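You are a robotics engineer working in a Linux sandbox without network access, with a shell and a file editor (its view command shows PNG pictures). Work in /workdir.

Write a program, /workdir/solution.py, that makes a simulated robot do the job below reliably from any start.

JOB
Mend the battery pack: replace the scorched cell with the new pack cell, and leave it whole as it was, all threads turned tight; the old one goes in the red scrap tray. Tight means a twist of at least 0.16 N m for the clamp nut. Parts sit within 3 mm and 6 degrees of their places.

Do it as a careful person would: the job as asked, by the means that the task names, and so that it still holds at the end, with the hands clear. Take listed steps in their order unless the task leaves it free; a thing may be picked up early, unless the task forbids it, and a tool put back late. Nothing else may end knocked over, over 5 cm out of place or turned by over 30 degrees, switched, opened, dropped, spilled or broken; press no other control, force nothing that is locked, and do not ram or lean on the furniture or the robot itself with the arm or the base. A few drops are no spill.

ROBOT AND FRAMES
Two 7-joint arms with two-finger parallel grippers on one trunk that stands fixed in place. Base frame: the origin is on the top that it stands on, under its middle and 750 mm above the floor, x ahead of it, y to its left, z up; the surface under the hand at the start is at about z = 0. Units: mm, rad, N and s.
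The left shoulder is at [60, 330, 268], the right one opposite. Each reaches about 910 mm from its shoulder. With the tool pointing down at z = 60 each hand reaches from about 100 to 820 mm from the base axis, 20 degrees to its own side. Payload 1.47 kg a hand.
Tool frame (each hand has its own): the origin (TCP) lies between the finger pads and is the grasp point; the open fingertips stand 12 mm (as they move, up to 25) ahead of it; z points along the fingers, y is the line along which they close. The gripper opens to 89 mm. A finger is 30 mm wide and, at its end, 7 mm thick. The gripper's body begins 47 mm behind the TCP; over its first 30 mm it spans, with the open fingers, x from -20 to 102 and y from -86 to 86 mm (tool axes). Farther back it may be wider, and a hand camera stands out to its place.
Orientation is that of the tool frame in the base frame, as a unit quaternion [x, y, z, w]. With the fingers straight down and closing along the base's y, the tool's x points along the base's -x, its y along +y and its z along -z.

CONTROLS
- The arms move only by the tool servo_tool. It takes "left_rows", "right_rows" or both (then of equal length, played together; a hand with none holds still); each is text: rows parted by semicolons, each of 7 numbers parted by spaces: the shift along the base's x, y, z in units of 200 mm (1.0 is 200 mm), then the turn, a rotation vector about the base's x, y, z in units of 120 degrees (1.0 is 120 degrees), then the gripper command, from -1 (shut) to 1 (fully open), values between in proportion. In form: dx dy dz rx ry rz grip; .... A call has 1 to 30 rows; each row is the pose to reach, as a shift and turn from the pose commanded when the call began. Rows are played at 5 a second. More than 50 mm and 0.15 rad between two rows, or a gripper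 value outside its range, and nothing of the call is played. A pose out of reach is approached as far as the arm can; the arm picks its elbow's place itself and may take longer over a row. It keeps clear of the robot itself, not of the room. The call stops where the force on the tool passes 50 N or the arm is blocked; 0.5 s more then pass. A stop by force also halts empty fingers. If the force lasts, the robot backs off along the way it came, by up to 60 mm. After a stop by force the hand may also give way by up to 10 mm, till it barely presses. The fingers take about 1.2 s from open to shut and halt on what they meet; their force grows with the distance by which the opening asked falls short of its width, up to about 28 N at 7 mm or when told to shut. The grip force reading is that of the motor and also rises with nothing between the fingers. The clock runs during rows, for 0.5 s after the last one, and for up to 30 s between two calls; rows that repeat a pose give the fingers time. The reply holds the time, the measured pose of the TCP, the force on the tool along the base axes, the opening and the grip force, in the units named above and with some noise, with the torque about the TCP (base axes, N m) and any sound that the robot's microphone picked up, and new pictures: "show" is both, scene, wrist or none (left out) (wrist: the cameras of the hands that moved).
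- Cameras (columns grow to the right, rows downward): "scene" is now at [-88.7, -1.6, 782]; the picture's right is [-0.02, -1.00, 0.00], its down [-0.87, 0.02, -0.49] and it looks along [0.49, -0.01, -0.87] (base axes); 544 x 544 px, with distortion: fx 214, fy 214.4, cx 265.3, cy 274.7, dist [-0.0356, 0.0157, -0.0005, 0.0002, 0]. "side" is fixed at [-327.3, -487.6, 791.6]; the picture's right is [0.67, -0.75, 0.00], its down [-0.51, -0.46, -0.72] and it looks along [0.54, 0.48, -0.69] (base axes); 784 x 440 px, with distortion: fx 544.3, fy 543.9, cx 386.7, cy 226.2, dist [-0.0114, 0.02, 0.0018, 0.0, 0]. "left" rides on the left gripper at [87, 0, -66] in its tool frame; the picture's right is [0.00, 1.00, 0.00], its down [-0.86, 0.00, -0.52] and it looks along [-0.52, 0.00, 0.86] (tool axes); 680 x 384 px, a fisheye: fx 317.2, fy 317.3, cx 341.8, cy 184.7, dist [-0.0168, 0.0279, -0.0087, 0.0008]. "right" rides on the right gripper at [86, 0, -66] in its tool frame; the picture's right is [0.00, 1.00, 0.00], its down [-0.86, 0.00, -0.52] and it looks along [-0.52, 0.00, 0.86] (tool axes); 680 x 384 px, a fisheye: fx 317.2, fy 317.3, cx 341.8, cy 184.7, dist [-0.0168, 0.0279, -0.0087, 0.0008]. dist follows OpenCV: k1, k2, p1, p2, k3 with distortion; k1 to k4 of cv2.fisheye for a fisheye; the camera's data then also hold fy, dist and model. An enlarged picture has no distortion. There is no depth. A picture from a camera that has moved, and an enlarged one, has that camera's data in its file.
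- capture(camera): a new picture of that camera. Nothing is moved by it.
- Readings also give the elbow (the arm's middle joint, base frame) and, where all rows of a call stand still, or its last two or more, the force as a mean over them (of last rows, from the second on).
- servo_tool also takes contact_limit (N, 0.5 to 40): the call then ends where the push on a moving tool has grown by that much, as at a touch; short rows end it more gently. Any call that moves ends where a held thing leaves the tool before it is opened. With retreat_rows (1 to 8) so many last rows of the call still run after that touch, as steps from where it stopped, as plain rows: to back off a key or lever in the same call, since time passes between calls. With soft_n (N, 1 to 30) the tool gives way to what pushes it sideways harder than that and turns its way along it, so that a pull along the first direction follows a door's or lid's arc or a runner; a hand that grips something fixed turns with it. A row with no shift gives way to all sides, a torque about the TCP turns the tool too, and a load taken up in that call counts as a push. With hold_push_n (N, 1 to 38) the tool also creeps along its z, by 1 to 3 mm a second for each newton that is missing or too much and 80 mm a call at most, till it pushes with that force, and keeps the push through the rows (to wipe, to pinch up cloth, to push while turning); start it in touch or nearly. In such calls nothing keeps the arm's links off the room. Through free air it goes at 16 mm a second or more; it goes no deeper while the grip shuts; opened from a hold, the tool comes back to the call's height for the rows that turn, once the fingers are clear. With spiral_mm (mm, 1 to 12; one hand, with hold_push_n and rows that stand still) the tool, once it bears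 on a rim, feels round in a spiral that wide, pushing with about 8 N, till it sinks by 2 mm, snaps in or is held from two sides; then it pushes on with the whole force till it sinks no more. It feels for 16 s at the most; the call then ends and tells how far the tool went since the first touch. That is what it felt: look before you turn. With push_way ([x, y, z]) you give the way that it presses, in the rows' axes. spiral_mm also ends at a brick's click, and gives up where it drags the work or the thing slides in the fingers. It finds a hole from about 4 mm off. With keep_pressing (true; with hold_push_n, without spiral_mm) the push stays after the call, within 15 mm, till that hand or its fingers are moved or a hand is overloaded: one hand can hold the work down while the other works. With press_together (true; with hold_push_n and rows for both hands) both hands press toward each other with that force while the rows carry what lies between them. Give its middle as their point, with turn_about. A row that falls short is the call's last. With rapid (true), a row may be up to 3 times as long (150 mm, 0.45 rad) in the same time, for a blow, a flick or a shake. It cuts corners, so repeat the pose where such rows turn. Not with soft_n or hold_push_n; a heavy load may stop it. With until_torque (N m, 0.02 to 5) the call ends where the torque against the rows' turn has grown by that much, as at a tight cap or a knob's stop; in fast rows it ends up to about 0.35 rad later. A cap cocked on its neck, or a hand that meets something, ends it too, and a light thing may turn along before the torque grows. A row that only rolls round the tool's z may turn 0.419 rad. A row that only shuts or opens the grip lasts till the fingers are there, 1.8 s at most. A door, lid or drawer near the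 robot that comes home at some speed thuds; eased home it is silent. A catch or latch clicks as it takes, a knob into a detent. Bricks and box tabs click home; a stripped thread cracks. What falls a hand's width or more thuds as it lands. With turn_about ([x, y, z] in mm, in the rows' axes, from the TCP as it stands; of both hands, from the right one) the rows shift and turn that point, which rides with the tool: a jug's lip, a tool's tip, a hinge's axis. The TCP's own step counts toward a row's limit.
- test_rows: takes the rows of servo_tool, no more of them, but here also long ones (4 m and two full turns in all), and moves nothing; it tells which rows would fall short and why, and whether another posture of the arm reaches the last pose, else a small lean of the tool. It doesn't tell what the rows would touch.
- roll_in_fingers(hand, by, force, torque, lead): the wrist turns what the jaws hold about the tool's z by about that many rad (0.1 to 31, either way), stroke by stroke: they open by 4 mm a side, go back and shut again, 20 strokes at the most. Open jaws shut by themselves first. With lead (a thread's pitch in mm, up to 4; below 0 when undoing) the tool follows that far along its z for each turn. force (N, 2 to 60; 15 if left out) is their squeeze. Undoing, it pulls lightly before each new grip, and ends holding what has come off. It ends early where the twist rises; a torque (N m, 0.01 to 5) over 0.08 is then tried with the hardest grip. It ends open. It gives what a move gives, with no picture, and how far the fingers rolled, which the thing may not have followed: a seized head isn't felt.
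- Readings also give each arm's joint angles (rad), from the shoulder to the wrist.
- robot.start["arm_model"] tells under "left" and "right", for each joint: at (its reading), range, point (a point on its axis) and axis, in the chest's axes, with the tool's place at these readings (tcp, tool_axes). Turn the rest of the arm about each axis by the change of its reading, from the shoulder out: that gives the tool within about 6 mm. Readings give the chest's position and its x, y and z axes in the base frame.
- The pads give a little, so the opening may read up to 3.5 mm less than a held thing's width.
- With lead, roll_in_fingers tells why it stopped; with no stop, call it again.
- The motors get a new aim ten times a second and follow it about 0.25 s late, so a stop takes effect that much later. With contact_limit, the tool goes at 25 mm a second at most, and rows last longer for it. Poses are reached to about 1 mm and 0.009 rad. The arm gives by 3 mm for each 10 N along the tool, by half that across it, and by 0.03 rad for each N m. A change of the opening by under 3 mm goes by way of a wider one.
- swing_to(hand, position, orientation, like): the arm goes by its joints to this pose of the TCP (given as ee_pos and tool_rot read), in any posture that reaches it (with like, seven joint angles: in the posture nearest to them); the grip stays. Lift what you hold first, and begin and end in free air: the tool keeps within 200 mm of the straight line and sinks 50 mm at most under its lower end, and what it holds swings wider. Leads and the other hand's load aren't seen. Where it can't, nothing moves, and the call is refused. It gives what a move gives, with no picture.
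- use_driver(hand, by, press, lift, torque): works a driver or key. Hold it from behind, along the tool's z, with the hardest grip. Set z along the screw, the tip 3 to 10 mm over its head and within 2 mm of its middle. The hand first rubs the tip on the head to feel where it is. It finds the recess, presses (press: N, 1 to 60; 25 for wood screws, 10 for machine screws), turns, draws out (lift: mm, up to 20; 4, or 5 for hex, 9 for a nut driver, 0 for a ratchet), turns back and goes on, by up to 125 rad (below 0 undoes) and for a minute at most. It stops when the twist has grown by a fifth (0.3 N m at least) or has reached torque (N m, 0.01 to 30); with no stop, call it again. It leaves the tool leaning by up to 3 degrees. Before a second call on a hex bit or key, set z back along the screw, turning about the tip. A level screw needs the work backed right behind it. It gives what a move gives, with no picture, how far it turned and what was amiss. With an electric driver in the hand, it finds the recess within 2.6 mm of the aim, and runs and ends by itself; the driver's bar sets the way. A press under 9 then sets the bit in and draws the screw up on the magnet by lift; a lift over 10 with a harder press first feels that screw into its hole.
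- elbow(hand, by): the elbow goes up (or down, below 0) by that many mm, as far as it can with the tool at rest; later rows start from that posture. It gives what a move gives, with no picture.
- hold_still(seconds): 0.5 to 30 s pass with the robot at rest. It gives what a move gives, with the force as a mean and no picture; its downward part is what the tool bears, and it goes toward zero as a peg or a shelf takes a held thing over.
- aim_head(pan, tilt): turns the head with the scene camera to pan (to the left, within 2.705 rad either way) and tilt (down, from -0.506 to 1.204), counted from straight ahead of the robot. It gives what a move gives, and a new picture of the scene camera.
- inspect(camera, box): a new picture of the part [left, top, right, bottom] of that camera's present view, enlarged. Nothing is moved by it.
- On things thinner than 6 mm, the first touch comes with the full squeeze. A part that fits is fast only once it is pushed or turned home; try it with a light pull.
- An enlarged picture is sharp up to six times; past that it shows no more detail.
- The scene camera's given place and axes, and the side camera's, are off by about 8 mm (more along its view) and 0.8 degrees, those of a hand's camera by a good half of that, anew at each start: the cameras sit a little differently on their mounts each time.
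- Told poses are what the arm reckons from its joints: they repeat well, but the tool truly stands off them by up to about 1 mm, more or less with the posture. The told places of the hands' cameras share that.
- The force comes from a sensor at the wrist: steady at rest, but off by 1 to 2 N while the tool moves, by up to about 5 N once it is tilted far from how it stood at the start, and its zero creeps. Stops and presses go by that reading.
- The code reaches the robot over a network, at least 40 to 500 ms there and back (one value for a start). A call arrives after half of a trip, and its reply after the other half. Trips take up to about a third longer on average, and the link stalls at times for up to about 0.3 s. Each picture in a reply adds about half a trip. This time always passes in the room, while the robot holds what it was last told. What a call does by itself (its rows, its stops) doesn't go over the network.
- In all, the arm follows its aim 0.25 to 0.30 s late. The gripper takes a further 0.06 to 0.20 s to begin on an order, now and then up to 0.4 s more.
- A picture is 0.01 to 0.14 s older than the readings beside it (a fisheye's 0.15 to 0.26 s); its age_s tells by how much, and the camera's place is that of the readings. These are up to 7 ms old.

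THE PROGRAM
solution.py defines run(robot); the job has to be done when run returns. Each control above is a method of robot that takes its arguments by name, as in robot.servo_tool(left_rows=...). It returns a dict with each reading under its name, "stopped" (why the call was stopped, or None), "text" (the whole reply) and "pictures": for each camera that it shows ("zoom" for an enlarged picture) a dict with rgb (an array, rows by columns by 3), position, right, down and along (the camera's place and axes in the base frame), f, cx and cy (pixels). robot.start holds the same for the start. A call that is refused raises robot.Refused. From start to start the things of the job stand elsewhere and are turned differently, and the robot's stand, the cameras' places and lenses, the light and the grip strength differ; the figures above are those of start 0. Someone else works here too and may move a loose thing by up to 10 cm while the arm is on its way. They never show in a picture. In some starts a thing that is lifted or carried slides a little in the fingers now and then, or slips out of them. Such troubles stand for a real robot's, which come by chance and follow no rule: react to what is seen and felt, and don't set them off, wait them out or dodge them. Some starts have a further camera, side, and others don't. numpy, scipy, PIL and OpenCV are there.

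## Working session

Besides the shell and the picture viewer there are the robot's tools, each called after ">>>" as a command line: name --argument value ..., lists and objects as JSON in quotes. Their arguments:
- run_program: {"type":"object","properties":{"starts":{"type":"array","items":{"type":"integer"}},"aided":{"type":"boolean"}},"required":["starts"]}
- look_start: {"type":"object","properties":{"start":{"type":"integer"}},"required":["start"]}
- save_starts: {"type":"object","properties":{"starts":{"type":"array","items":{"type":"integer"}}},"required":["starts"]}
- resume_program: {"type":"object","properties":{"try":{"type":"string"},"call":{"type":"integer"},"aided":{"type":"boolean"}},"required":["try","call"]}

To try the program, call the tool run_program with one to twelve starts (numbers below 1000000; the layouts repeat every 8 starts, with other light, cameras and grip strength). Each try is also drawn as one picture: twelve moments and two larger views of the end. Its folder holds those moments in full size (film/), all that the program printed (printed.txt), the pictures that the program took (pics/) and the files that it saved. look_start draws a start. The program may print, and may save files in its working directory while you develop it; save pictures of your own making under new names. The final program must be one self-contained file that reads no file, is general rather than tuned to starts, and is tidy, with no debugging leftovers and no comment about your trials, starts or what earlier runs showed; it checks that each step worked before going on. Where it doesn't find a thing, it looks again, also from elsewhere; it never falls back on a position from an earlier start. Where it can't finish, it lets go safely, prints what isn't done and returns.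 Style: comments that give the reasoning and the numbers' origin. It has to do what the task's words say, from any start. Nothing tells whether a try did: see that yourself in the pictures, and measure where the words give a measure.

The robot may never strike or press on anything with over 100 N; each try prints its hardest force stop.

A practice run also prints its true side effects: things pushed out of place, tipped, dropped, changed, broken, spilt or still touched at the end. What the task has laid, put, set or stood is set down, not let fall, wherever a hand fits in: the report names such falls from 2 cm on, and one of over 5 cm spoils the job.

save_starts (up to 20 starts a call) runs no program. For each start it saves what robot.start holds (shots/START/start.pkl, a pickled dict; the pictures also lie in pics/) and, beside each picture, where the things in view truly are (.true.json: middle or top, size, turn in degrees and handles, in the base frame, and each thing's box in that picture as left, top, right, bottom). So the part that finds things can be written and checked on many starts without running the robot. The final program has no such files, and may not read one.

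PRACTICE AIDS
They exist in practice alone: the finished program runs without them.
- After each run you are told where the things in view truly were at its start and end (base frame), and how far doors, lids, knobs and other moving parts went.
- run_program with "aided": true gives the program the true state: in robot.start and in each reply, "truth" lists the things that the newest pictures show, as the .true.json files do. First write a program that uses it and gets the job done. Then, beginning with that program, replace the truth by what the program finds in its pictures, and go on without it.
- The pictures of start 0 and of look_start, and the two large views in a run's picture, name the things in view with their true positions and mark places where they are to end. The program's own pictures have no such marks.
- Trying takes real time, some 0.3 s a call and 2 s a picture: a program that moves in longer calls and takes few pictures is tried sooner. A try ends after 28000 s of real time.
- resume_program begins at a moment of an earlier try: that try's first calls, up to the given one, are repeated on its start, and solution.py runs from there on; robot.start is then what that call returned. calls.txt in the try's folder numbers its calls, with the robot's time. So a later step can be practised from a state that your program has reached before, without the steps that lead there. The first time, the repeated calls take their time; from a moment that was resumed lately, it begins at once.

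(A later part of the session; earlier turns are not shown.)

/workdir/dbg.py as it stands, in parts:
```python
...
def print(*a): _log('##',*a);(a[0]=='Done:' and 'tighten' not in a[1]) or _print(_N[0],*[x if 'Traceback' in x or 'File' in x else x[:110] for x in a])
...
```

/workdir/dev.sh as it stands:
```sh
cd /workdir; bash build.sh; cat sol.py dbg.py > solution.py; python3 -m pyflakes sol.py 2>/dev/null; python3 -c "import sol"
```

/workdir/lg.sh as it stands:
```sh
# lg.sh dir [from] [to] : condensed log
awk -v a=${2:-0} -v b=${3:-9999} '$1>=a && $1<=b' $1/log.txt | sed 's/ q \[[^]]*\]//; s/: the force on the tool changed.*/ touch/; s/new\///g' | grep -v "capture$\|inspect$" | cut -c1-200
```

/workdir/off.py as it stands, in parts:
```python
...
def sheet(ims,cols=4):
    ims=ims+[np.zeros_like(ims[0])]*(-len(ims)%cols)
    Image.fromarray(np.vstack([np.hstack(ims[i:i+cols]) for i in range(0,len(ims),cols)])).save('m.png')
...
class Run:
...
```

>>> run_program --starts '[78,79,80,81,82,83,84,85]'

```text
start 78: the program ran to its end; ended at 1412 s after 647 calls; force stops 0; side effects: none; picture: runs/053_start78/film.png
truly, at the start (base frame, mm): battery pack base middle [131.0, 42.0, 59.0], turned -96.0 degrees; pack cell middle [135.0, 80.0, 42.0], turned -96.0 degrees; pack cell middle [132.0, 54.0, 42.0], turned -96.0 degrees; pack cell middle [225.0, 338.0, 37.0], turned -88.0 degrees; pack cell middle [127.0, 3.0, 42.0], turned -96.0 degrees; cell spacer middle [131.0, 42.0, 60.0], turned -96.0 degrees; copper bus bar middle [131.0, 42.0, 78.0], turned -96.0 degrees; pressure pad middle [131.0, 42.0, 85.0], turned -96.0 degrees; protection board middle [131.0, 42.0, 94.0], turned -96.0 degrees; pack lid middle [131.0, 42.0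, 102.0], turned -96.0 degrees; clamp nut middle [137.0, 105.0, 114.0], turned -96.0 degrees; clamp nut middle [124.0, -22.0, 114.0], turned -96.0 degrees; scorched cell middle [129.0, 29.0, 42.0], turned -96.0 degrees; red scrap tray top [200.0, -300.0, 4.0], turned -116.0 degrees; leaflet middle [318.0, 15.0, 133.0], turned -90.0 degrees; dust blower middle [328.0, 335.0, 56.0], turned -85.0 degrees
truly, at the end (base frame, mm): battery pack base middle [131.0, 39.0, 59.0], turned -96.0 degrees; pack cell middle [135.0, 79.0, 42.0], turned -95.0 degrees; pack cell middle [132.0, 53.0, 42.0], turned -95.0 degrees; pack cell middle [130.0, 26.0, 42.0], turned -48.0 degrees; pack cell middle [127.0, 1.0, 42.0], turned -96.0 degrees; cell spacer middle [131.0, 39.0, 60.0], turned -96.0 degrees; copper bus bar middle [130.0, 39.0, 78.0], turned -96.0 degrees; pressure pad middle [131.0, 40.0, 85.0], turned -95.0 degrees; protection board middle [131.0, 40.0, 94.0], turned -95.0 degrees; pack lid middle [131.0, 40.0, 102.0], turned -95.0 degrees; clamp nut middle [137.0, 103.0, 114.0], turned 168.0 degrees; clamp nut middle [125.0, -24.0, 114.0], turned 87.0 degrees; scorched cell middle [200.0, -301.0, 37.0], turned -168.0 degrees; red scrap tray top [200.0, -300.0, 4.0], turned -116.0 degrees; dust blower middle [328.0, 335.0, 56.0], turned -85.0 degrees; leaflet middle [547.0, 445.0, 133.0], turned -90.0 degrees
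352 Trying again: the protection board slipped out of the fingers
379 Trying again: the lid slipped out of the fingers
644 Done: tightening the nuts

start 79: the program ran to its end; ended at 1199 s after 617 calls; force stops 0; side effects: none; picture: runs/053_start79/film.png
truly, at the start (base frame, mm): battery pack base middle [125.0, 14.0, 59.0], turned -82.0 degrees; pack cell middle [120.0, 53.0, 42.0], turned -82.0 degrees; pack cell middle [123.0, 27.0, 42.0], turned -82.0 degrees; pack cell middle [170.0, 324.0, 37.0], turned -109.0 degrees; pack cell middle [130.0, -25.0, 42.0], turned -82.0 degrees; cell spacer middle [125.0, 14.0, 60.0], turned -82.0 degrees; copper bus bar middle [125.0, 14.0, 78.0], turned -82.0 degrees; pressure pad middle [125.0, 14.0, 85.0], turned -82.0 degrees; protection board middle [125.0, 14.0, 94.0], turned -82.0 degrees; pack lid middle [125.0, 14.0, 102.0], turned -82.0 degrees; clamp nut middle [117.0, 77.0, 114.0], turned -82.0 degrees; clamp nut middle [133.0, -50.0, 114.0], turned -82.0 degrees; scorched cell middle [127.0, 1.0, 42.0], turned -82.0 degrees; red scrap tray top [223.0, -371.0, 4.0], turned -105.0 degrees; leaflet middle [318.0, 15.0, 133.0], turned -90.0 degrees; dust blower middle [328.0, 335.0, 56.0], turned -85.0 degrees
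truly, at the end (base frame, mm): battery pack base middle [125.0, 9.0, 59.0], turned -81.0 degrees; pack cell middle [118.0, 47.0, 42.0], turned -81.0 degrees; pack cell middle [122.0, 22.0, 42.0], turned -81.0 degrees; pack cell middle [126.0, -4.0, 42.0], turned -177.0 degrees; pack cell middle [131.0, -29.0, 42.0], turned -81.0 degrees; cell spacer middle [125.0, 9.0, 60.0], turned -81.0 degrees; copper bus bar middle [124.0, 9.0, 78.0], turned -81.0 degrees; pressure pad middle [124.0, 9.0, 85.0], turned -81.0 degrees; protection board middle [124.0, 9.0, 94.0], turned -81.0 degrees; pack lid middle [124.0, 9.0, 102.0], turned -81.0 degrees; clamp nut middle [114.0, 72.0, 114.0], turned 10.0 degrees; clamp nut middle [135.0, -54.0, 114.0], turned -2.0 degrees; scorched cell middle [223.0, -371.0, 37.0], turned 166.0 degrees; red scrap tray top [223.0, -371.0, 4.0], turned -105.0 degrees; dust blower middle [328.0, 335.0, 56.0], turned -85.0 degrees; leaflet middle [547.0, 445.0, 133.0], turned -90.0 degrees
614 Done: tightening the nuts

start 80: the program ran to its end; ended at 1517 s after 647 calls; force stops 0; side effects: none; picture: runs/053_start80/film.png
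truly, at the start (base frame, mm): battery pack base middle [125.0, 43.0, 59.0], turned -83.0 degrees; pack cell middle [121.0, 81.0, 42.0], turned -83.0 degrees; pack cell middle [124.0, 56.0, 42.0], turned -83.0 degrees; pack cell middle [221.0, 313.0, 37.0], turned -66.0 degrees; pack cell middle [130.0, 4.0, 42.0], turned -83.0 degrees; cell spacer middle [125.0, 43.0, 60.0], turned -83.0 degrees; copper bus bar middle [125.0, 43.0, 78.0], turned -83.0 degrees; pressure pad middle [125.0, 43.0, 85.0], turned -83.0 degrees; protection board middle [125.0, 43.0, 94.0], turned -83.0 degrees; pack lid middle [125.0, 43.0, 102.0], turned -83.0 degrees; clamp nut middle [118.0, 106.0, 114.0], turned -83.0 degrees; clamp nut middle [133.0, -21.0, 114.0], turned -83.0 degrees; scorched cell middle [127.0, 30.0, 42.0], turned -83.0 degrees; red scrap tray top [200.0, -357.0, 4.0], turned -75.0 degrees; leaflet middle [319.0, 2.0, 133.0], turned -90.0 degrees; dust blower middle [328.0, 335.0, 56.0], turned -85.0 degrees
truly, at the end (base frame, mm): battery pack base middle [124.0, 47.0, 59.0], turned -85.0 degrees; pack cell middle [120.0, 86.0, 42.0], turned -85.0 degrees; pack cell middle [122.0, 60.0, 42.0], turned -85.0 degrees; pack cell middle [125.0, 35.0, 42.0], turned -6.0 degrees; pack cell middle [127.0, 9.0, 42.0], turned -85.0 degrees; cell spacer middle [124.0, 48.0, 60.0], turned -85.0 degrees; copper bus bar middle [123.0, 48.0, 78.0], turned -85.0 degrees; pressure pad middle [123.0, 48.0, 85.0], turned -85.0 degrees; protection board middle [123.0, 48.0, 94.0], turned -85.0 degrees; pack lid middle [123.0, 48.0, 102.0], turned -85.0 degrees; clamp nut middle [119.0, 111.0, 114.0], turned -8.0 degrees; clamp nut middle [129.0, -16.0, 114.0], turned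 52.0 degrees; scorched cell middle [201.0, -356.0, 37.0], turned 171.0 degrees; red scrap tray top [200.0, -357.0, 4.0], turned -75.0 degrees; dust blower middle [328.0, 335.0, 56.0], turned -85.0 degrees; leaflet middle [547.0, 445.0, 133.0], turned -90.0 degrees
227 Trying again: the scorched cell slipped out of the fingers
228 Trying again: the right arm did not get where it was sent
644 Done: tightening the nuts

start 81: the program ran to its end; ended at 1172 s after 637 calls; force stops 0; side effects: none; picture: runs/053_start81/film.png
truly, at the start (base frame, mm): battery pack base middle [131.0, 45.0, 59.0], turned -83.0 degrees; pack cell middle [126.0, 83.0, 42.0], turned -83.0 degrees; pack cell middle [129.0, 58.0, 42.0], turned -83.0 degrees; pack cell middle [170.0, 326.0, 37.0], turned -86.0 degrees; pack cell middle [136.0, 6.0, 42.0], turned -83.0 degrees; cell spacer middle [131.0, 45.0, 60.0], turned -83.0 degrees; copper bus bar middle [131.0, 45.0, 78.0], turned -83.0 degrees; pressure pad middle [131.0, 45.0, 85.0], turned -83.0 degrees; protection board middle [131.0, 45.0, 94.0], turned -83.0 degrees; pack lid middle [131.0, 45.0, 102.0], turned -83.0 degrees; clamp nut middle [123.0, 108.0, 114.0], turned -83.0 degrees; clamp nut middle [139.0, -19.0, 114.0], turned -83.0 degrees; scorched cell middle [132.0, 32.0, 42.0], turned -83.0 degrees; red scrap tray top [189.0, -347.0, 4.0], turned -124.0 degrees; leaflet middle [318.0, 15.0, 133.0], turned -90.0 degrees; dust blower middle [328.0, 335.0, 56.0], turned -85.0 degrees
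truly, at the end (base frame, mm): battery pack base middle [131.0, 46.0, 59.0], turned -83.0 degrees; pack cell middle [126.0, 85.0, 42.0], turned -83.0 degrees; pack cell middle [129.0, 59.0, 42.0], turned -83.0 degrees; pack cell middle [132.0, 34.0, 42.0], turned -160.0 degrees; pack cell middle [135.0, 8.0, 42.0], turned -83.0 degrees; cell spacer middle [130.0, 46.0, 60.0], turned -83.0 degrees; copper bus bar middle [130.0, 46.0, 78.0], turned -83.0 degrees; pressure pad middle [131.0, 46.0, 85.0], turned -83.0 degrees; protection board middle [131.0, 46.0, 94.0], turned -83.0 degrees; pack lid middle [130.0, 46.0, 102.0], turned -83.0 degrees; clamp nut middle [123.0, 110.0, 114.0], turned 18.0 degrees; clamp nut middle [138.0, -17.0, 114.0], turned 52.0 degrees; scorched cell middle [187.0, -346.0, 37.0], turned 178.0 degrees; red scrap tray top [189.0, -347.0, 4.0], turned -124.0 degrees; dust blower middle [328.0, 335.0, 56.0], turned -85.0 degrees; leaflet middle [547.0, 445.0, 133.0], turned -90.0 degrees
412 Trying again: the right nut has been moved
634 Done: tightening the nuts

start 82: the program ran to its end; ended at 1217 s after 624 calls; force stops 0; side effects: none; picture: runs/053_start82/film.png
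truly, at the start (base frame, mm): battery pack base middle [139.0, 31.0, 59.0], turned -95.0 degrees; pack cell middle [142.0, 70.0, 42.0], turned -95.0 degrees; pack cell middle [140.0, 44.0, 42.0], turned -95.0 degrees; pack cell middle [200.0, 304.0, 37.0], turned -57.0 degrees; pack cell middle [135.0, -8.0, 42.0], turned -95.0 degrees; cell spacer middle [139.0, 31.0, 60.0], turned -95.0 degrees; copper bus bar middle [139.0, 31.0, 78.0], turned -95.0 degrees; pressure pad middle [139.0, 31.0, 85.0], turned -95.0 degrees; protection board middle [139.0, 31.0, 94.0], turned -95.0 degrees; pack lid middle [139.0, 31.0, 102.0], turned -95.0 degrees; clamp nut middle [145.0, 95.0, 114.0], turned -95.0 degrees; clamp nut middle [133.0, -33.0, 114.0], turned -95.0 degrees; scorched cell middle [137.0, 18.0, 42.0], turned -95.0 degrees; red scrap tray top [210.0, -329.0, 4.0], turned -106.0 degrees; leaflet middle [318.0, 15.0, 133.0], turned -90.0 degrees; dust blower middle [328.0, 335.0, 56.0], turned -85.0 degrees
truly, at the end (base frame, mm): battery pack base middle [141.0, 34.0, 59.0], turned -94.0 degrees; pack cell middle [143.0, 73.0, 42.0], turned -94.0 degrees; pack cell middle [142.0, 47.0, 42.0], turned -94.0 degrees; pack cell middle [140.0, 21.0, 42.0], turned -135.0 degrees; pack cell middle [138.0, -4.0, 42.0], turned -94.0 degrees; cell spacer middle [141.0, 34.0, 60.0], turned -95.0 degrees; copper bus bar middle [141.0, 35.0, 78.0], turned -95.0 degrees; pressure pad middle [140.0, 34.0, 85.0], turned -94.0 degrees; protection board middle [140.0, 35.0, 94.0], turned -94.0 degrees; pack lid middle [140.0, 34.0, 102.0], turned -94.0 degrees; clamp nut middle [146.0, 98.0, 114.0], turned -28.0 degrees; clamp nut middle [136.0, -30.0, 114.0], turned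 87.0 degrees; scorched cell middle [211.0, -329.0, 37.0], turned -179.0 degrees; red scrap tray top [210.0, -329.0, 4.0], turned -106.0 degrees; dust blower middle [328.0, 335.0, 56.0], turned -85.0 degrees; leaflet middle [547.0, 445.0, 133.0], turned -90.0 degrees
621 Done: tightening the nuts

start 83: the program ran to its end; ended at 1405 s after 671 calls; force stops 0; side effects: none; picture: runs/053_start83/film.png
truly, at the start (base frame, mm): battery pack base middle [108.0, -10.0, 59.0], turned -89.0 degrees; pack cell middle [107.0, 29.0, 42.0], turned -89.0 degrees; pack cell middle [108.0, 3.0, 42.0], turned -89.0 degrees; pack cell middle [201.0, 337.0, 37.0], turned -112.0 degrees; pack cell middle [109.0, -49.0, 42.0], turned -89.0 degrees; cell spacer middle [108.0, -10.0, 60.0], turned -89.0 degrees; copper bus bar middle [108.0, -10.0, 78.0], turned -89.0 degrees; pressure pad middle [108.0, -10.0, 85.0], turned -89.0 degrees; protection board middle [108.0, -10.0, 94.0], turned -89.0 degrees; pack lid middle [108.0, -10.0, 102.0], turned -89.0 degrees; clamp nut middle [106.0, 54.0, 114.0], turned -89.0 degrees; clamp nut middle [110.0, -74.0, 114.0], turned -89.0 degrees; scorched cell middle [108.0, -23.0, 42.0], turned -89.0 degrees; red scrap tray top [204.0, -347.0, 4.0], turned -64.0 degrees; leaflet middle [301.0, -9.0, 133.0], turned -89.0 degrees; folded t-shirt middle [540.0, 98.0, 31.0], turned 1.0 degrees
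truly, at the end (base frame, mm): battery pack base middle [106.0, -4.0, 59.0], turned -90.0 degrees; pack cell middle [106.0, 35.0, 42.0], turned -89.0 degrees; pack cell middle [106.0, 9.0, 42.0], turned -89.0 degrees; pack cell middle [107.0, -17.0, 42.0], turned -169.0 degrees; pack cell middle [107.0, -43.0, 42.0], turned -89.0 degrees; cell spacer middle [107.0, -4.0, 60.0], turned -90.0 degrees; copper bus bar middle [106.0, -4.0, 78.0], turned -90.0 degrees; pressure pad middle [106.0, -4.0, 85.0], turned -90.0 degrees; protection board middle [106.0, -4.0, 94.0], turned -89.0 degrees; pack lid middle [106.0, -4.0, 102.0], turned -90.0 degrees; clamp nut middle [106.0, 60.0, 114.0], turned -13.0 degrees; clamp nut middle [107.0, -68.0, 114.0], turned -97.0 degrees; scorched cell middle [205.0, -347.0, 37.0], turned 174.0 degrees; red scrap tray top [204.0, -347.0, 4.0], turned -64.0 degrees; dust blower middle [328.0, 335.0, 56.0], turned -85.0 degrees; leaflet middle [547.0, 445.0, 133.0], turned -90.0 degrees
414 Trying again: the right nut does not slip over its post
668 Done: tightening the nuts

start 84: the program ran to its end; ended at 551 s after 242 calls; force stops 0; side effects: none; picture: runs/053_start84/film.png
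truly, at the start (base frame, mm): battery pack base middle [136.0, 47.0, 59.0], turned -99.0 degrees; pack cell middle [142.0, 86.0, 42.0], turned -99.0 degrees; pack cell middle [138.0, 60.0, 42.0], turned -99.0 degrees; pack cell middle [219.0, 300.0, 37.0], turned -82.0 degrees; pack cell middle [130.0, 9.0, 42.0], turned -99.0 degrees; cell spacer middle [136.0, 47.0, 60.0], turned -99.0 degrees; copper bus bar middle [136.0, 47.0, 78.0], turned -99.0 degrees; pressure pad middle [136.0, 47.0, 85.0], turned -99.0 degrees; protection board middle [136.0, 47.0, 94.0], turned -99.0 degrees; pack lid middle [136.0, 47.0, 102.0], turned -99.0 degrees; clamp nut middle [146.0, 110.0, 114.0], turned -99.0 degrees; clamp nut middle [126.0, -16.0, 114.0], turned -99.0 degrees; scorched cell middle [134.0, 34.0, 42.0], turned -99.0 degrees; red scrap tray top [183.0, -311.0, 4.0], turned -97.0 degrees; dust blower middle [328.0, 335.0, 56.0], turned -85.0 degrees; leaflet middle [318.0, 15.0, 133.0], turned -90.0 degrees
truly, at the end (base frame, mm): battery pack base middle [136.0, 46.0, 59.0], turned -99.0 degrees; pack cell middle [142.0, 85.0, 43.0], turned -99.0 degrees; pack cell middle [138.0, 59.0, 43.0], turned -99.0 degrees; pack cell middle [219.0, 300.0, 37.0], turned -82.0 degrees; pack cell middle [130.0, 8.0, 43.0], turned -99.0 degrees; cell spacer middle [136.0, 46.0, 60.0], turned -99.0 degrees; copper bus bar middle [101.0, -317.0, 3.0], turned 98.0 degrees; pressure pad middle [361.0, -330.0, 4.0], turned -90.0 degrees; protection board middle [433.0, -547.0, 6.0], turned 90.0 degrees; pack lid middle [505.0, -534.0, 5.0], turned 90.0 degrees; clamp nut middle [289.0, -414.0, 8.0], turned 74.0 degrees; clamp nut middle [264.0, -462.0, 8.0], turned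 77.0 degrees; scorched cell middle [134.0, 33.0, 43.0], turned -99.0 degrees; red scrap tray top [183.0, -311.0, 4.0], turned -97.0 degrees; dust blower middle [328.0, 335.0, 56.0], turned -85.0 degrees; leaflet middle [547.0, 445.0, 133.0], turned -90.0 degrees
200 Trying again: the bus bar slipped out of the fingers
219 Trying again: no hand got round the bus bar
226 Trying again: no hand got round the bus bar
233 Trying again: no hand got round the bus bar
239 Trying again: no hand got round the bus bar
239 Giving up: it did not work in 5 attempts
239 Not done: taking off the bus bar; finding the scorched cell; putting the scorched cell in the red tray; fitting the new

start 85: the program ran to its end; ended at 1337 s after 629 calls; force stops 0; side effects: none; picture: runs/053_start85/film.png
truly, at the start (base frame, mm): battery pack base middle [143.0, 35.0, 59.0], turned -93.0 degrees; pack cell middle [145.0, 74.0, 42.0], turned -93.0 degrees; pack cell middle [144.0, 48.0, 42.0], turned -93.0 degrees; pack cell middle [225.0, 306.0, 37.0], turned -77.0 degrees; pack cell middle [141.0, -4.0, 42.0], turned -93.0 degrees; cell spacer middle [143.0, 35.0, 60.0], turned -93.0 degrees; copper bus bar middle [143.0, 35.0, 78.0], turned -93.0 degrees; pressure pad middle [143.0, 35.0, 85.0], turned -93.0 degrees; protection board middle [143.0, 35.0, 94.0], turned -93.0 degrees; pack lid middle [143.0, 35.0, 102.0], turned -93.0 degrees; clamp nut middle [146.0, 99.0, 114.0], turned -93.0 degrees; clamp nut middle [140.0, -29.0, 114.0], turned -93.0 degrees; scorched cell middle [143.0, 22.0, 42.0], turned -93.0 degrees; red scrap tray top [225.0, -331.0, 4.0], turned -59.0 degrees; leaflet middle [318.0, 15.0, 133.0], turned -90.0 degrees; dust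 blower middle [328.0, 335.0, 56.0], turned -85.0 degrees
truly, at the end (base frame, mm): battery pack base middle [141.0, 38.0, 59.0], turned -92.0 degrees; pack cell middle [142.0, 77.0, 42.0], turned -91.0 degrees; pack cell middle [142.0, 51.0, 42.0], turned -92.0 degrees; pack cell middle [141.0, 25.0, 42.0], turned -14.0 degrees; pack cell middle [140.0, -1.0, 42.0], turned -92.0 degrees; cell spacer middle [142.0, 38.0, 60.0], turned -92.0 degrees; pressure pad middle [141.0, 38.0, 85.0], turned -92.0 degrees; protection board middle [141.0, 38.0, 94.0], turned -92.0 degrees; pack lid middle [141.0, 38.0, 102.0], turned -92.0 degrees; clamp nut middle [143.0, 102.0, 114.0], turned 0.0 degrees; clamp nut middle [140.0, -26.0, 114.0], turned 175.0 degrees; scorched cell middle [224.0, -331.0, 37.0], turned 180.0 degrees; red scrap tray top [225.0, -331.0, 4.0], turned -59.0 degrees; dust blower middle [328.0, 335.0, 56.0], turned -85.0 degrees; leaflet middle [547.0, 445.0, 133.0], turned -90.0 degrees; scrap tray middle [225.0, -331.0, 13.0], turned -59.0 degrees
203 Trying again: the bus bar slipped out of the fingers
626 Done: tightening the nuts
```

View /workdir/runs/053_start84/film.png

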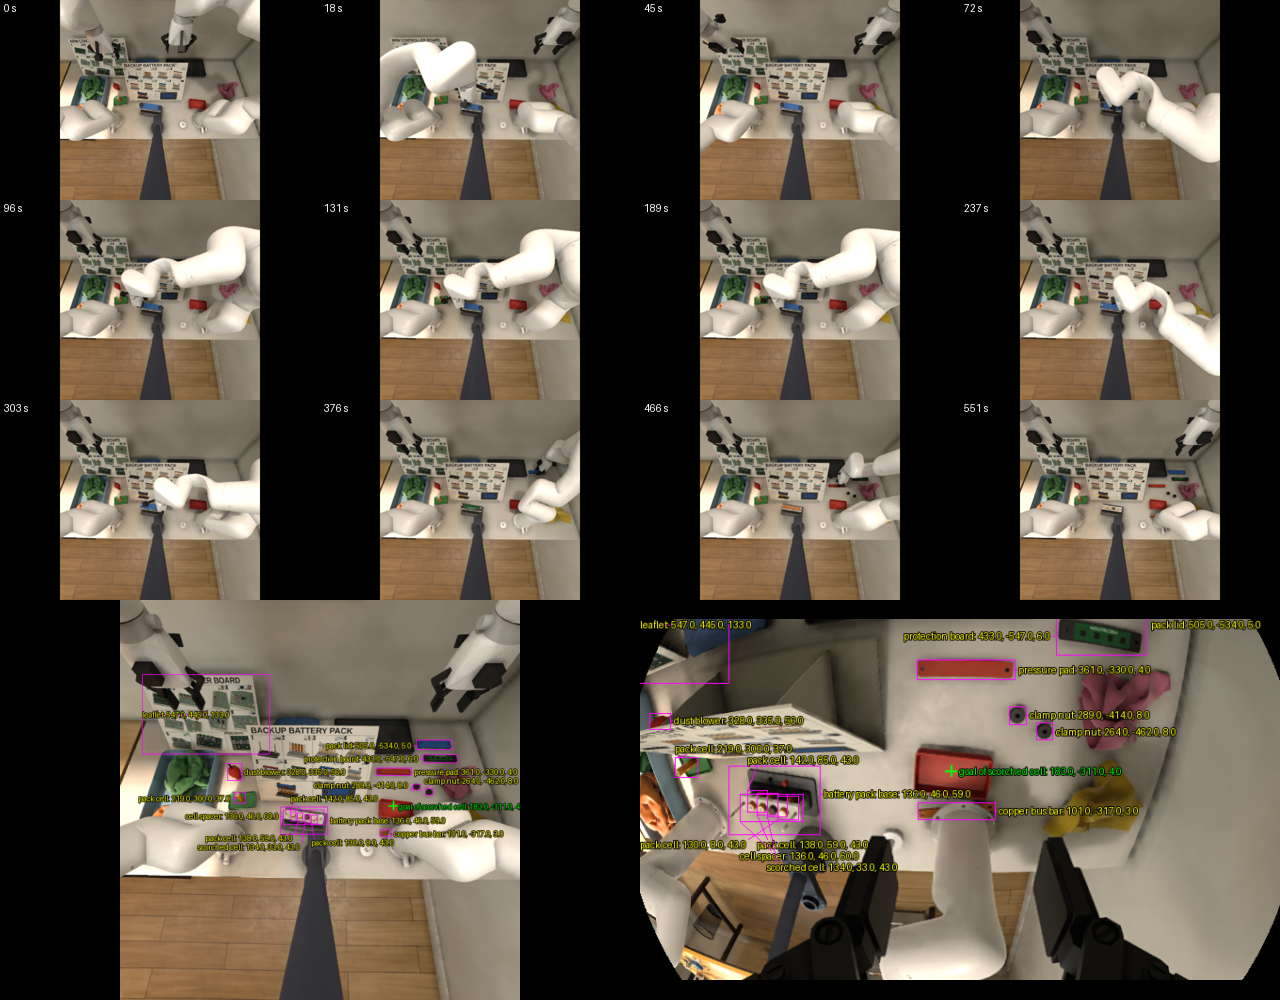

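```bash
cd /workdir && cat f.sh && bash f.sh runs/053_start84 190 228 | cut -c1-220; cat t9.py
```

```text
bash lg.sh runs/$1 $2 $3 | grep -v "PRIOR\|back_off/set_op\|ROUTE\|lift_out\|settle\|every row is\| 0 0\.[0-9 .]* 0$" | sed 's/_travel2\///; s/take_off\///; s/install\///; s/fetch\///; s/ tq .* w / w /; s/ f \[[^]]*\]//; s/ t[0-9]* / /; s/ g [0-9.]*//; s/protection //; s/pressure //; s/locate\/lookouts\///; s/plan_grip.leads_to.reaches test_rows//' | sed "s,[a-z_/<>]*reaches test_rows,,; s#hand would fall short: row [0-9, ]*##" | cut -c1-130; echo

from off import *
import pickle,re
class R: start=pickle.load(open('shots/0/start.pkl','rb'))
def vec(s): return np.array(s.split(']')[0].split(),float)
def job(d,upto=60):
    r=Run(d);log='\n'.join(r.log);j=Job(R);j.room.drawing=np.array([float(x) for x in re.findall(r'LEAFLET \[(.*)\]',log)[-1].split()])-[70.5,100]
    for side,l in zip(('left','right'),[l for l in r.log if l.endswith('survey/look capture')]): j.room.surveys[side]=r.view(int(l.split()[0]))
    p=vec([l for l in r.log if 'MOUNT' in l][-1].split('[')[1]);j.place_pack([*p[:3],p[3]*DEG,0,0])
    for l in r.log:
        if ' SIGHT ' in l and '[' in l and int(l.split()[0])<=upto:
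            t=[t for t in j.room.things if t.name==l.split('SIGHT ')[1].split(' [')[0]][0];p=vec(l.split('[')[1]);t.pose=np.array([*p[:3],p[3]*DEG,p[4]*DEG,0]);t.in_pack=t.in_pack and p[2]==t.seat
    for a in j.arms: a.aim=a.rest;a.reaches=lambda s:True
    return r,j
if __name__=='__main__':
  for s in range(48,56):
    r,j=job(f'runs/029_start{s}');a=j.arm=j.arms[1];out=[];t0=time.time()
    for t in j.nuts+j.plates[::-1]:
        a.load=t;t.in_pack=False;a.hold=Hold(np.array([0,0,26.-t.height]),0,0);t.pose=j.room.parking_place(a,[p for p in j.plates if p.in_pack]);out.append('%s %d,%d,%d'%(t.name[-3:],*t.pose[:2],t.pose[3]/DEG))
    a.load=None;a=j.arms[0];a.load=j.new_cell
    for lean in (0,55):
        a.hold=Hold(np.array([0,0,10.]),0,lean*DEG)
        try: p=j.room.parking_place(a,[]);out.append('cell %d,%d,%d'%(*p[:2],p[3]/DEG))
        except Stuck: out.append('none')
    print(s,' | '.join(out),'%.0fs'%(time.time()-t0))
  r,j=job('runs/029_start52',335);b=j.plates[2];j.arm=a=j.arms[1];b.pose=np.array([338,-389,8,-1.08,0,0])
  for w,z in ((340,341),(344,345),(348,349)):
    a.zoom=lambda *k:r.view(z);print(j.sight(b,r.view(w),b.pose,110),b.pose[:3],b.pose[3:]/DEG)
  g=j.plan_grip(b)[1];print(g.point,np.array(g[3:5])/DEG,g[5])awk: fatal: cannot open file `runs/runs/053_start84/log.txt' for reading: No such file or directory
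```

```bash
cd /workdir && bash lg.sh runs/053_start84 192 222 | cut -c1-200 | grep -v "test_rows" ; cat lg.sh; cat t28.py
```

```text
192 t478 take_off/take/reach_down/travel r [136.1 45.2 126.3] f [-0.1 0.2 0.3] tq 0.01 w 25.9 g 0.1  
193 t479 take_off/take/reach_down/settle r [136.2 45.2 126.4] f [-0.3 -0. 0.8] tq 0.02 w 25.9 g 0.1  
194 t482 take_off/take/reach_down/feel r [136. 45.4 100.9] f [-0.6 -0.2 0.2] tq 0.0 w 25.9 g 0.1  
195 t484 take_off/take/grasp/set_opening r [136. 45.6 100.9] f [-0.3 -0.1 0.7] tq -0.01 w 17.9 g 27.8  
196 t486 take_off/take/lift_load/lift_out r [136.1 45.6 102.4] f [-0.4 -0.1 -0.6] tq 0.0 w 17.9 g 27.7  
197 t487 take_off/take/lift_load/lift_out r [136.3 45.6 105.5] f [-0.4 -0.1 -0.6] tq 0.0 w 17.9 g 27.6  
198 t490 take_off/take/lift_load/lift_out r [135.8 45.9 156.1] f [-0.3 -0.2 -0.4] tq 0.0 w 17.9 g 28.2  
198 t490 ROUTE [137. 45. 163. 81. 0.] [ 159. -184. 163. -4. 0.] [ 301. -294. 163. -90. 0.]
199 t490 ROUTE [137. 45. 163. 81. 0.] [ 159. -184. 163. -4. 0.] [ 301. -294. 163. -90. 0.]
200 t496 take_off/park/set_down/travel r [ 229.3 -239.1 163.3] f [-0.4 -0.1 0.9] tq 0.0 w 0.0 g 22.6 stopped in row 21 (right hand): the held thing left the tool; the commanded pose is now the measure
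200 t496 ## Trying again: the bus bar slipped out of the fingers
201 t498 back_off r [ 228.9 -239.7 202.9] f [-0.4 -0.2 0.6] tq 0.0 w 0.0 g 22.9  
202 t500 look_for/locate/lookouts/travel r [ 228.5 -239.6 233.1] f [-0.4 -0.2 0.8] tq 0.01 w 38.1 g 0.2  
204 t500 SIGHT bus bar 0 0.00 0.00 0.00 0.00 0.00 0.00 0.00 0.00 0
205 t500 SIGHT bus bar 0 0.00 0.00 0.00 0.00 0.00 0.00 0.00 0.00 0
206 t505 look_for/locate/lookouts/travel r [ 228.5 -239.1 393.8] f [-0.4 -0.3 0.8] tq 0.04 w 38.1 g 0.0  
209 t505 SIGHT bus bar [ 100.2 -318.3 6. 278.5 -0. ] 0.53 0.53 0.00 0.00 0.00 
211 t505 SIGHT bus bar 0 0.42 0.45 0.25 0.39 0.33 0
211 t505 ROUTE [ 229. -239. 393. -47. 20.] [ 194. -279. 383. -64. 10.] [ 100. -318. 374. -82. 0.]
212 t512 look_for/locate/travel r [ 99.8 -318.5 372.9] f [ 0. -0.2 0.6] tq 0.01 w 38.1 g 0.1  
214 t512 SIGHT bus bar [ 100.5 -317.3 6. 278.4 -0. ] 0.42 0.42 0.20 0.14 0.35 
215 t512 SIGHT bus bar 0 0.12 0.25 0.17 0.01 0.18 0
216 t516 take_off/pick_up/locate/lookouts/travel r [ 99.9 -317.5 372.9] f [-0.2 -0.2 0.6] tq 0.0 w 38.1 g 0.2  
218 t516 SIGHT bus bar [ 100.7 -317.1 6. 278.4 -0. ] 0.42 0.42 0.17 0.15 0.35 
219 t516 SIGHT bus bar 0 0.10 0.26 0.13 0.01 0.17 0
219 t516 ## Trying again: no hand got round the bus bar
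220 t520 back_off/set_opening r [ 99.9 -317.5 372.9] f [-0.2 -0.2 0.6] tq 0.01 w 46.1 g 0.1  
221 t522 back_off r [ 100.3 -317.4 412.7] f [-0.1 -0.2 0.4] tq 0.01 w 46.1 g 0.1  
222 t524 take_off/pick_up/locate/lookouts/travel r [ 100.7 -317.4 373.1] f [-0.1 -0.2 0.4] tq 0.01 w 38.1 g 0.1  
# lg.sh dir [from] [to] : condensed log
awk -v a=${2:-0} -v b=${3:-9999} '$1>=a && $1<=b' $1/log.txt | sed 's/ q \[[^]]*\]//; s/: the force on the tool changed.*/ touch/; s/new\///g' | grep -v "capture$\|inspect$" | cut -c1-200
from t9 import *
from multiprocessing import Pool
def take(j,t):
    a,g=j.plan_grip(t,1);j.arm=a;a.aim=a.stance=g;a.turn=attitude(g);a.take_over(t);a.aim=a.stance=g.raised(35)._replace(opening=0);return a,g
def one(d):
    rng=np.random.default_rng(int(d[-2:]))
    r,j=job(d);a=j.arm=j.arms[1];out=[];res=[];j.travel=lambda s:setattr(j.arm,'aim',s)
    for t in j.nuts+j.plates[::-1]:
        a=j.arm=j.arms[1];a.aim=Stance(*t.pose[:2],156,j.along_pack(a),0,0)
        a.load=t;t.in_pack=False;a.hold=Hold(np.array([0,0,26.-t.height]),0,0);later=[p for p in j.plates if p.in_pack];p0=j.room.parking_place(a,later)
        way=np.array(j.room.route(a,a.stance_for(p0).raised(35)));a.load=None;n=0
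        while t in j.plates and n<6:
            f=rng.uniform(0.3,2);k=int(f);s=way[k]+(f-k)*(way[k+1]-way[k]);p=np.array([*s[:2]+rng.normal(0,35,2),t.height,s[3]+rng.normal(0,.4),0,0])
            u,v=np.meshgrid(np.linspace(-1,1,15)*(t.shape.length/2),np.linspace(-1,1,7)*(t.shape.width/2))
            g=p[:3]+np.outer(u,towards(p[3]))+np.outer(v,towards(p[3]+np.pi/2))
            if j.room.height(g,0,t).any(): continue
            t.pose=p;n+=1;j.arm=j.arms[1];j.arm.aim=j.above(t,p);j.arms[0].aim=j.arms[0].rest;t0=time.time();txt='%s %d,%d,%d'%(t.name[-3:],*p[:2],p[3]/DEG);why='ok'
            try:
                b,g=take(j,t);txt+=' %s lean %d off %d'%(b.side[0],g.lean/DEG,apart(g,p));q=j.room.parking_place(b,later);txt+=' -> %d,%d,%d'%(*q[:2],q[3]/DEG)
            except Misfit: why='GRIP'
            except Stuck: why='PARK'
            for b in j.arms: b.load=None
            res.append(why)
            if why!='ok' or ' l lean' in txt: out.append('%s %s %s %.0fs'%(d[-2:],why,txt,time.time()-t0))
        t.pose=p0
    return out,res
if __name__=='__main__':
    tot=[]
    with Pool(2) as P:
        for s,res in P.map(one,sorted(glob.glob('runs/046_*'))): print('\n'.join(s));tot+=res
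    print({k:tot.count(k) for k in set(tot)})
```

```bash
cd /workdir && for s in 78 80 85; do echo == $s; grep -n "##" runs/053_start$s/log.txt | grep Trying; done; bash lg.sh runs/053_start80 220 240 | cut -c1-220 | grep -v test_rows; ls runs/053_start84 runs/053_start84/film | head -40; cat off.py
```

```text
== 78
478:352 t799 ## Trying again: the protection board slipped out of the fingers
515:379 t847 ## Trying again: the lid slipped out of the fingers
== 80
308:227 t580 ## Trying again: the scorched cell slipped out of the fingers
310:228 t582 ## Trying again: the right arm did not get where it was sent
== 85
275:203 t492 ## Trying again: the bus bar slipped out of the fingers
220 t564 SIGHT spacer [125.6 40.5 64. 97.7 0. ] 0.59 0.59 0.59 0.61 
221 t568 scrap/take/reach_down/travel r [128.2 29. 119. ] f [-0.4 -0.3 -0.7] tq 0.04 w 25.6 g 0.1  
222 t570 scrap/take/reach_down/settle r [128.2 28.9 119. ] f [-0.7 -0.1 -0.6] tq 0.04 w 25.6 g 0.0  
223 t572 scrap/take/reach_down/settle r [126.2 28.9 119. ] f [-0.3 -0.4 -0.4] tq 0.02 w 25.6 g 0.2  
224 t575 scrap/take/reach_down/feel r [126.4 28.8 93.9] f [-0.1 -0.4 -0.4] tq 0.02 w 25.6 g 0.1  
225 t576 scrap/take/grasp/set_opening r [126.6 28.9 94.3] f [-0.4 -0.2 -0.2] tq 0.03 w 18.4 g 27.8  
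226 t578 scrap/take/lift_load/lift_out r [126.5 28.8 96.2] f [-0.5 -0.3 -0.7] tq 0.05 w 18.4 g 27.4  
227 t580 scrap/take/lift_load/lift_out r [126.2 30.8 102.1] f [-0.7 -0.1 1.9] tq 0.03 w 0.0 g 22.4  
227 t580 ## Trying again: the scorched cell slipped out of the fingers
228 t582 back_off r [126.4 28.7 108.2] f [-0.8 -0.2 -0.2] tq 0.05 w 0.0 g 22.4 stopped in row 3 (right hand): the held thing left the tool; the commanded pose is now the measured one 
228 t582 ## Trying again: the right arm did not get where it was sent
229 t584 back_off r [126.3 28.3 148.4] f [-0.6 -0.4 -0.2] tq 0.04 w 0.0 g 22.9  
230 t586 look_for/touch/travel r [126.9 26.7 134.6] f [-0.8 0.1 -0. ] tq 0.02 w 0.0 g 22.8  
231 t588 look_for/touch/set_opening r [126.9 26.7 134.6] f [-0.8 -0.4 0. ] tq 0.02 w 0.0 g 22.5  
232 t589 look_for/touch/settle r [127.1 27.3 130.3] f [-0.4 -0.1 0. ] tq 0.01 w 0.0 g 22.5  
233 t596 look_for/touch/feel r [127.5 27.5 101.2] f [-0.6 0.2 0.2] tq 0.02 w 0.0 g 23.2  
234 t598 look_for/touch/feel r [127.4 27.7 100.1] f [-0.7 -0.1 0.8] tq 0.01 w 0.0 g 22.2 stopped in row 3 (right hand) touch
235 t599 look_for/touch r [126.8 27.1 134.9] f [-0.5 -0.7 0.1] tq 0.0 w 0.0 g 22.8  
235 t599 TOUCH scorched cell 75.1
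236 t602 scrap/see_pack/locate/lookouts/travel r [125.8 39.7 154. ] f [-0.9 -0.3 0.2] tq 0.02 w 54.4 g 0.1  
239 t602 SIGHT spacer [125.4 40.6 64. 97.7 0. ] 0.63 0.63 0.64 0.60 0.63 0.64 0.63 0.62 
240 t607 scrap/take/reach_down/travel r [126.6 28.8 119.2] f [-0.5 -0.3 -0.1] tq 0.05 w 25.9 g 0.1  
runs/053_start84:
calls.txt
film
film.png
log.txt
pics
printed.txt
solution.py

runs/053_start84/film:
00_0s.png
01_18s.png
02_45s.png
03_72s.png
04_96s.png
05_131s.png
06_189s.png
07_237s.png
08_303s.png
09_376s.png
10_466s.png
11_551s.png
import glob,sys,time,json,numpy as np,cv2
from PIL import Image
import geo
from sol import *
np.set_printoptions(precision=2,suppress=True,linewidth=200)
def pics(s,tag): return [geo.load(f) for f in sorted(glob.glob(f'runs/016_start{s}/v???_{tag}.png'))]
def true(c,name,near=None):
    ts=[t for t in c['truth'] if t['name']==name];near=c['tcp'] if near is None else near
    t=min(ts,key=lambda t:np.linalg.norm(np.array(t['centre'])-near));return np.array([*t['centre'][:2],t['foot_top_z'][1]-2*(name=='protection board'),t['yaw']*DEG,0,0])
def diff(p,t): return np.r_[p[:3]-t[:3],wrap(p[3]-t[3],np.pi)/DEG,p[4:]/DEG]
def draw(v,rims,pose,size=400):
    o=Outline(rims);l,e,n=o.match(v,pose,1.5);u=v.project(turn_of(pose).apply(l)+pose[:3]);a=v.project(turn_of(pose).apply(np.vstack([o.points,l]))+pose[:3])
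    c=(a.min(0)+a.max(0))/2;k=size/(np.ptp(a,axis=0).max()+24)
    M=np.array([[k,0,size/2-k*c[0]],[0,k,size/2-k*c[1]]]);im=cv2.warpAffine((np.clip(v.rgb/1.3,0,1)**0.7*255).astype(np.uint8),M,(size,size),flags=cv2.INTER_CUBIC)
    for p in u: cv2.circle(im,tuple(np.round(M@[*p,1]).astype(int)),1,(255,0,255),-1)
    for p in e: cv2.circle(im,tuple(np.round(M@[*p,1]).astype(int)),1,(0,255,0),-1)
    return im
def sheet(ims,cols=4):
    ims=ims+[np.zeros_like(ims[0])]*(-len(ims)%cols)
    Image.fromarray(np.vstack([np.hstack(ims[i:i+cols]) for i in range(0,len(ims),cols)])).save('m.png')
import re
class Run:
    def __init__(s,d):
        s.d=d;s.log=open(d+'/log.txt').read().split('\n');files=[f for f in sorted(glob.glob(d+'/pics/*.png'),key=lambda f:int(f.split('/')[-1].split('_')[0])) if '/000_' not in f]
        s.calls=[int(l.split()[0]) for l in s.log if l.endswith(('capture','inspect','aim_head'))];s.file=dict(zip(s.calls,files))
    def view(s,n):
        w=max(k for k in s.calls if k<=n and 'zoom' not in s.file[k]);side=s.file[w].split('_')[-1][:-4];fix=np.zeros(6)
        for l in s.log:
            if 'FIX' in l and int(l.split()[0])<=n and side in s.file[max(k for k in s.calls if k<=int(l.split()[0]) and 'zoom' not in s.file[k])]: fix=np.array(eval(l.split('FIX')[1]))
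        v=View(geo.load(s.file[w]),fix)
        return v if w==n else View(geo.load(s.file[n]),fix,v.white)
```

```bash
cd /workdir && python3 - <<'E'
from off import *
r=Run('runs/053_start84')
ims=[cv2.resize(np.array(Image.open(r.file[n]).convert('RGB')),(500,500)) for n in (209,214)]
im=np.array(Image.open('runs/053_start84/film/11_551s.png').convert('RGB'));print(im.shape)
h=im.shape[0];ims.append(cv2.resize(im[int(h*.42):int(h*.72),int(h*.55):int(h*.85)],(500,500),interpolation=cv2.INTER_CUBIC))
sheet(ims,3)
E
ls runs | tail -30; cat plans.py inj2.py case.sh
```

```text
(400, 640, 3)
046_start75
046_start76
046_start77
047_start70
047_start71
047_start72
047_start73
047_start74
047_start75
047_start76
047_start77
048_start70
048_start71
048_start72
048_start73
048_start74
048_start75
048_start76
049_start73
050_start74
051_start77
052_start70
053_start78
053_start79
053_start80
053_start81
053_start82
053_start83
053_start84
053_start85
PLANS={0: [('lid', 0, 1.77), ('protection board', 0, 1.78), ('pressure pad', 0, 1.13), ('bus bar', 0, 0.63), ('bus bar', 0, 0.12), ('pressure pad', 0, 0.84), ('protection board', 0, 0.9), ('lid', 0, 0.1)], 1: [('lid', 0, 0.11), ('protection board', 0, 2.2), ('pressure pad', 0, 1.44), ('bus bar', 0, 0.52), ('bus bar', 0, 0.96), ('pressure pad', 0, 2.14), ('protection board', 0, 1.97), ('lid', 0, 1.86)], 2: [('lid', 0, 0.86), ('protection board', 0, 1.08), ('pressure pad', 0, 1.49), ('bus bar', 0, 0.13), ('bus bar', 0, 1.22), ('pressure pad', 0, 0.6), ('protection board', 0, 1.94), ('lid', 0, 0.14)], 3: [('lid', 0, 1.49), ('protection board', 0, 1.91), ('pressure pad', 0, 0.5), ('bus bar', 0, 1.97), ('bus bar', 0, 1.92), ('pressure pad', 0, 0.04), ('protection board', 0, 1.56), ('lid', 0, 0.0)], 4: [('lid', 0, 1.11), ('protection board',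 0, 0.96), ('pressure pad', 0, 0.45), ('bus bar', 0, 0.71), ('bus bar', 0, 1.77), ('pressure pad', 0, 0.7), ('protection board', 0, 0.33), ('lid', 0, 1.54)], 5: [('lid', 0, 0.99), ('protection board', 0, 1.76), ('pressure pad', 0, 0.52), ('bus bar', 0, 0.7), ('bus bar', 0, 1.76), ('pressure pad', 0, 1.12), ('protection board', 0, 1.11), ('lid', 0, 0.52)], 6: [('lid', 0, 0.03), ('protection board', 0, 2.05), ('pressure pad', 0, 0.19), ('bus bar', 0, 1.86), ('bus bar', 0, 0.81), ('pressure pad', 0, 2.09), ('protection board', 0, 0.88), ('lid', 0, 2.06)], 7: [('lid', 0, 1.22), ('protection board', 0, 0.53), ('pressure pad', 0, 1.63), ('bus bar', 0, 1.48), ('bus bar', 0, 1.51), ('pressure pad', 0, 1.02), ('protection board', 0, 0.49), ('lid', 0, 1.41)]}

# ---- fault injection (practice only)
import os as _os
_PLAN=[]
_travel=Job.travel
def _travel2(s,goal):
    a=s.arm
    if a.load and _PLAN and a.load.name==_PLAN[0][0] and apart(a.aim,goal)>60 and (len(_PLAN)>4)==s.old_cell.in_pack:
        if _PLAN[0][1]>0: _PLAN[0][1]-=1
        else:
            f=_PLAN.pop(0)[2];way=s.room.route(a,goal);P=np.array(way)
            k=int(f);end=Stance(*(P[k]+(f-k)*(P[min(k+1,3)]-P[k])));_log('## INJECT',a.load.name,_p(end))
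            play=a.play
            def p2(rows,o):
                if np.allclose(rows[-1][:5],end[:5]): rows=rows[:-3]+[r._replace(opening=a.load.shape.width+5) for r in rows[-3:]]+[rows[-1]._replace(opening=a.load.shape.width+5)]*min(3,30-len(rows))
                return play(rows,o)
            a.play=p2
            try: a.move(*way[:k+1],end)
            finally: del a.play
            a.set_opening(0)
    return _travel(s,goal)
Job.travel=_travel2
_run2=run
def run(robot):
    key=tuple(np.round(robot.start['left_ee_pos']).astype(int).tolist());_log('KEY',key,_os.getcwd())
    t=[t for t in robot.start['truth'] if t['name']=='red scrap tray'][0]['top']
    lay=int(np.argmin([apart(t,p) for p in ((200,-357),(189,-347),(210,-329),(204,-347),(183,-311),(225,-331),(200,-299),(223,-371))]))
    _PLAN.extend(map(list,PLANS[lay]));_run2(robot)
cd /workdir; bash dev.sh; cat res.py x10.py >> solution.py; sed -i "s|json.load(open('/workdir/case.json'))|$1|" solution.py
```

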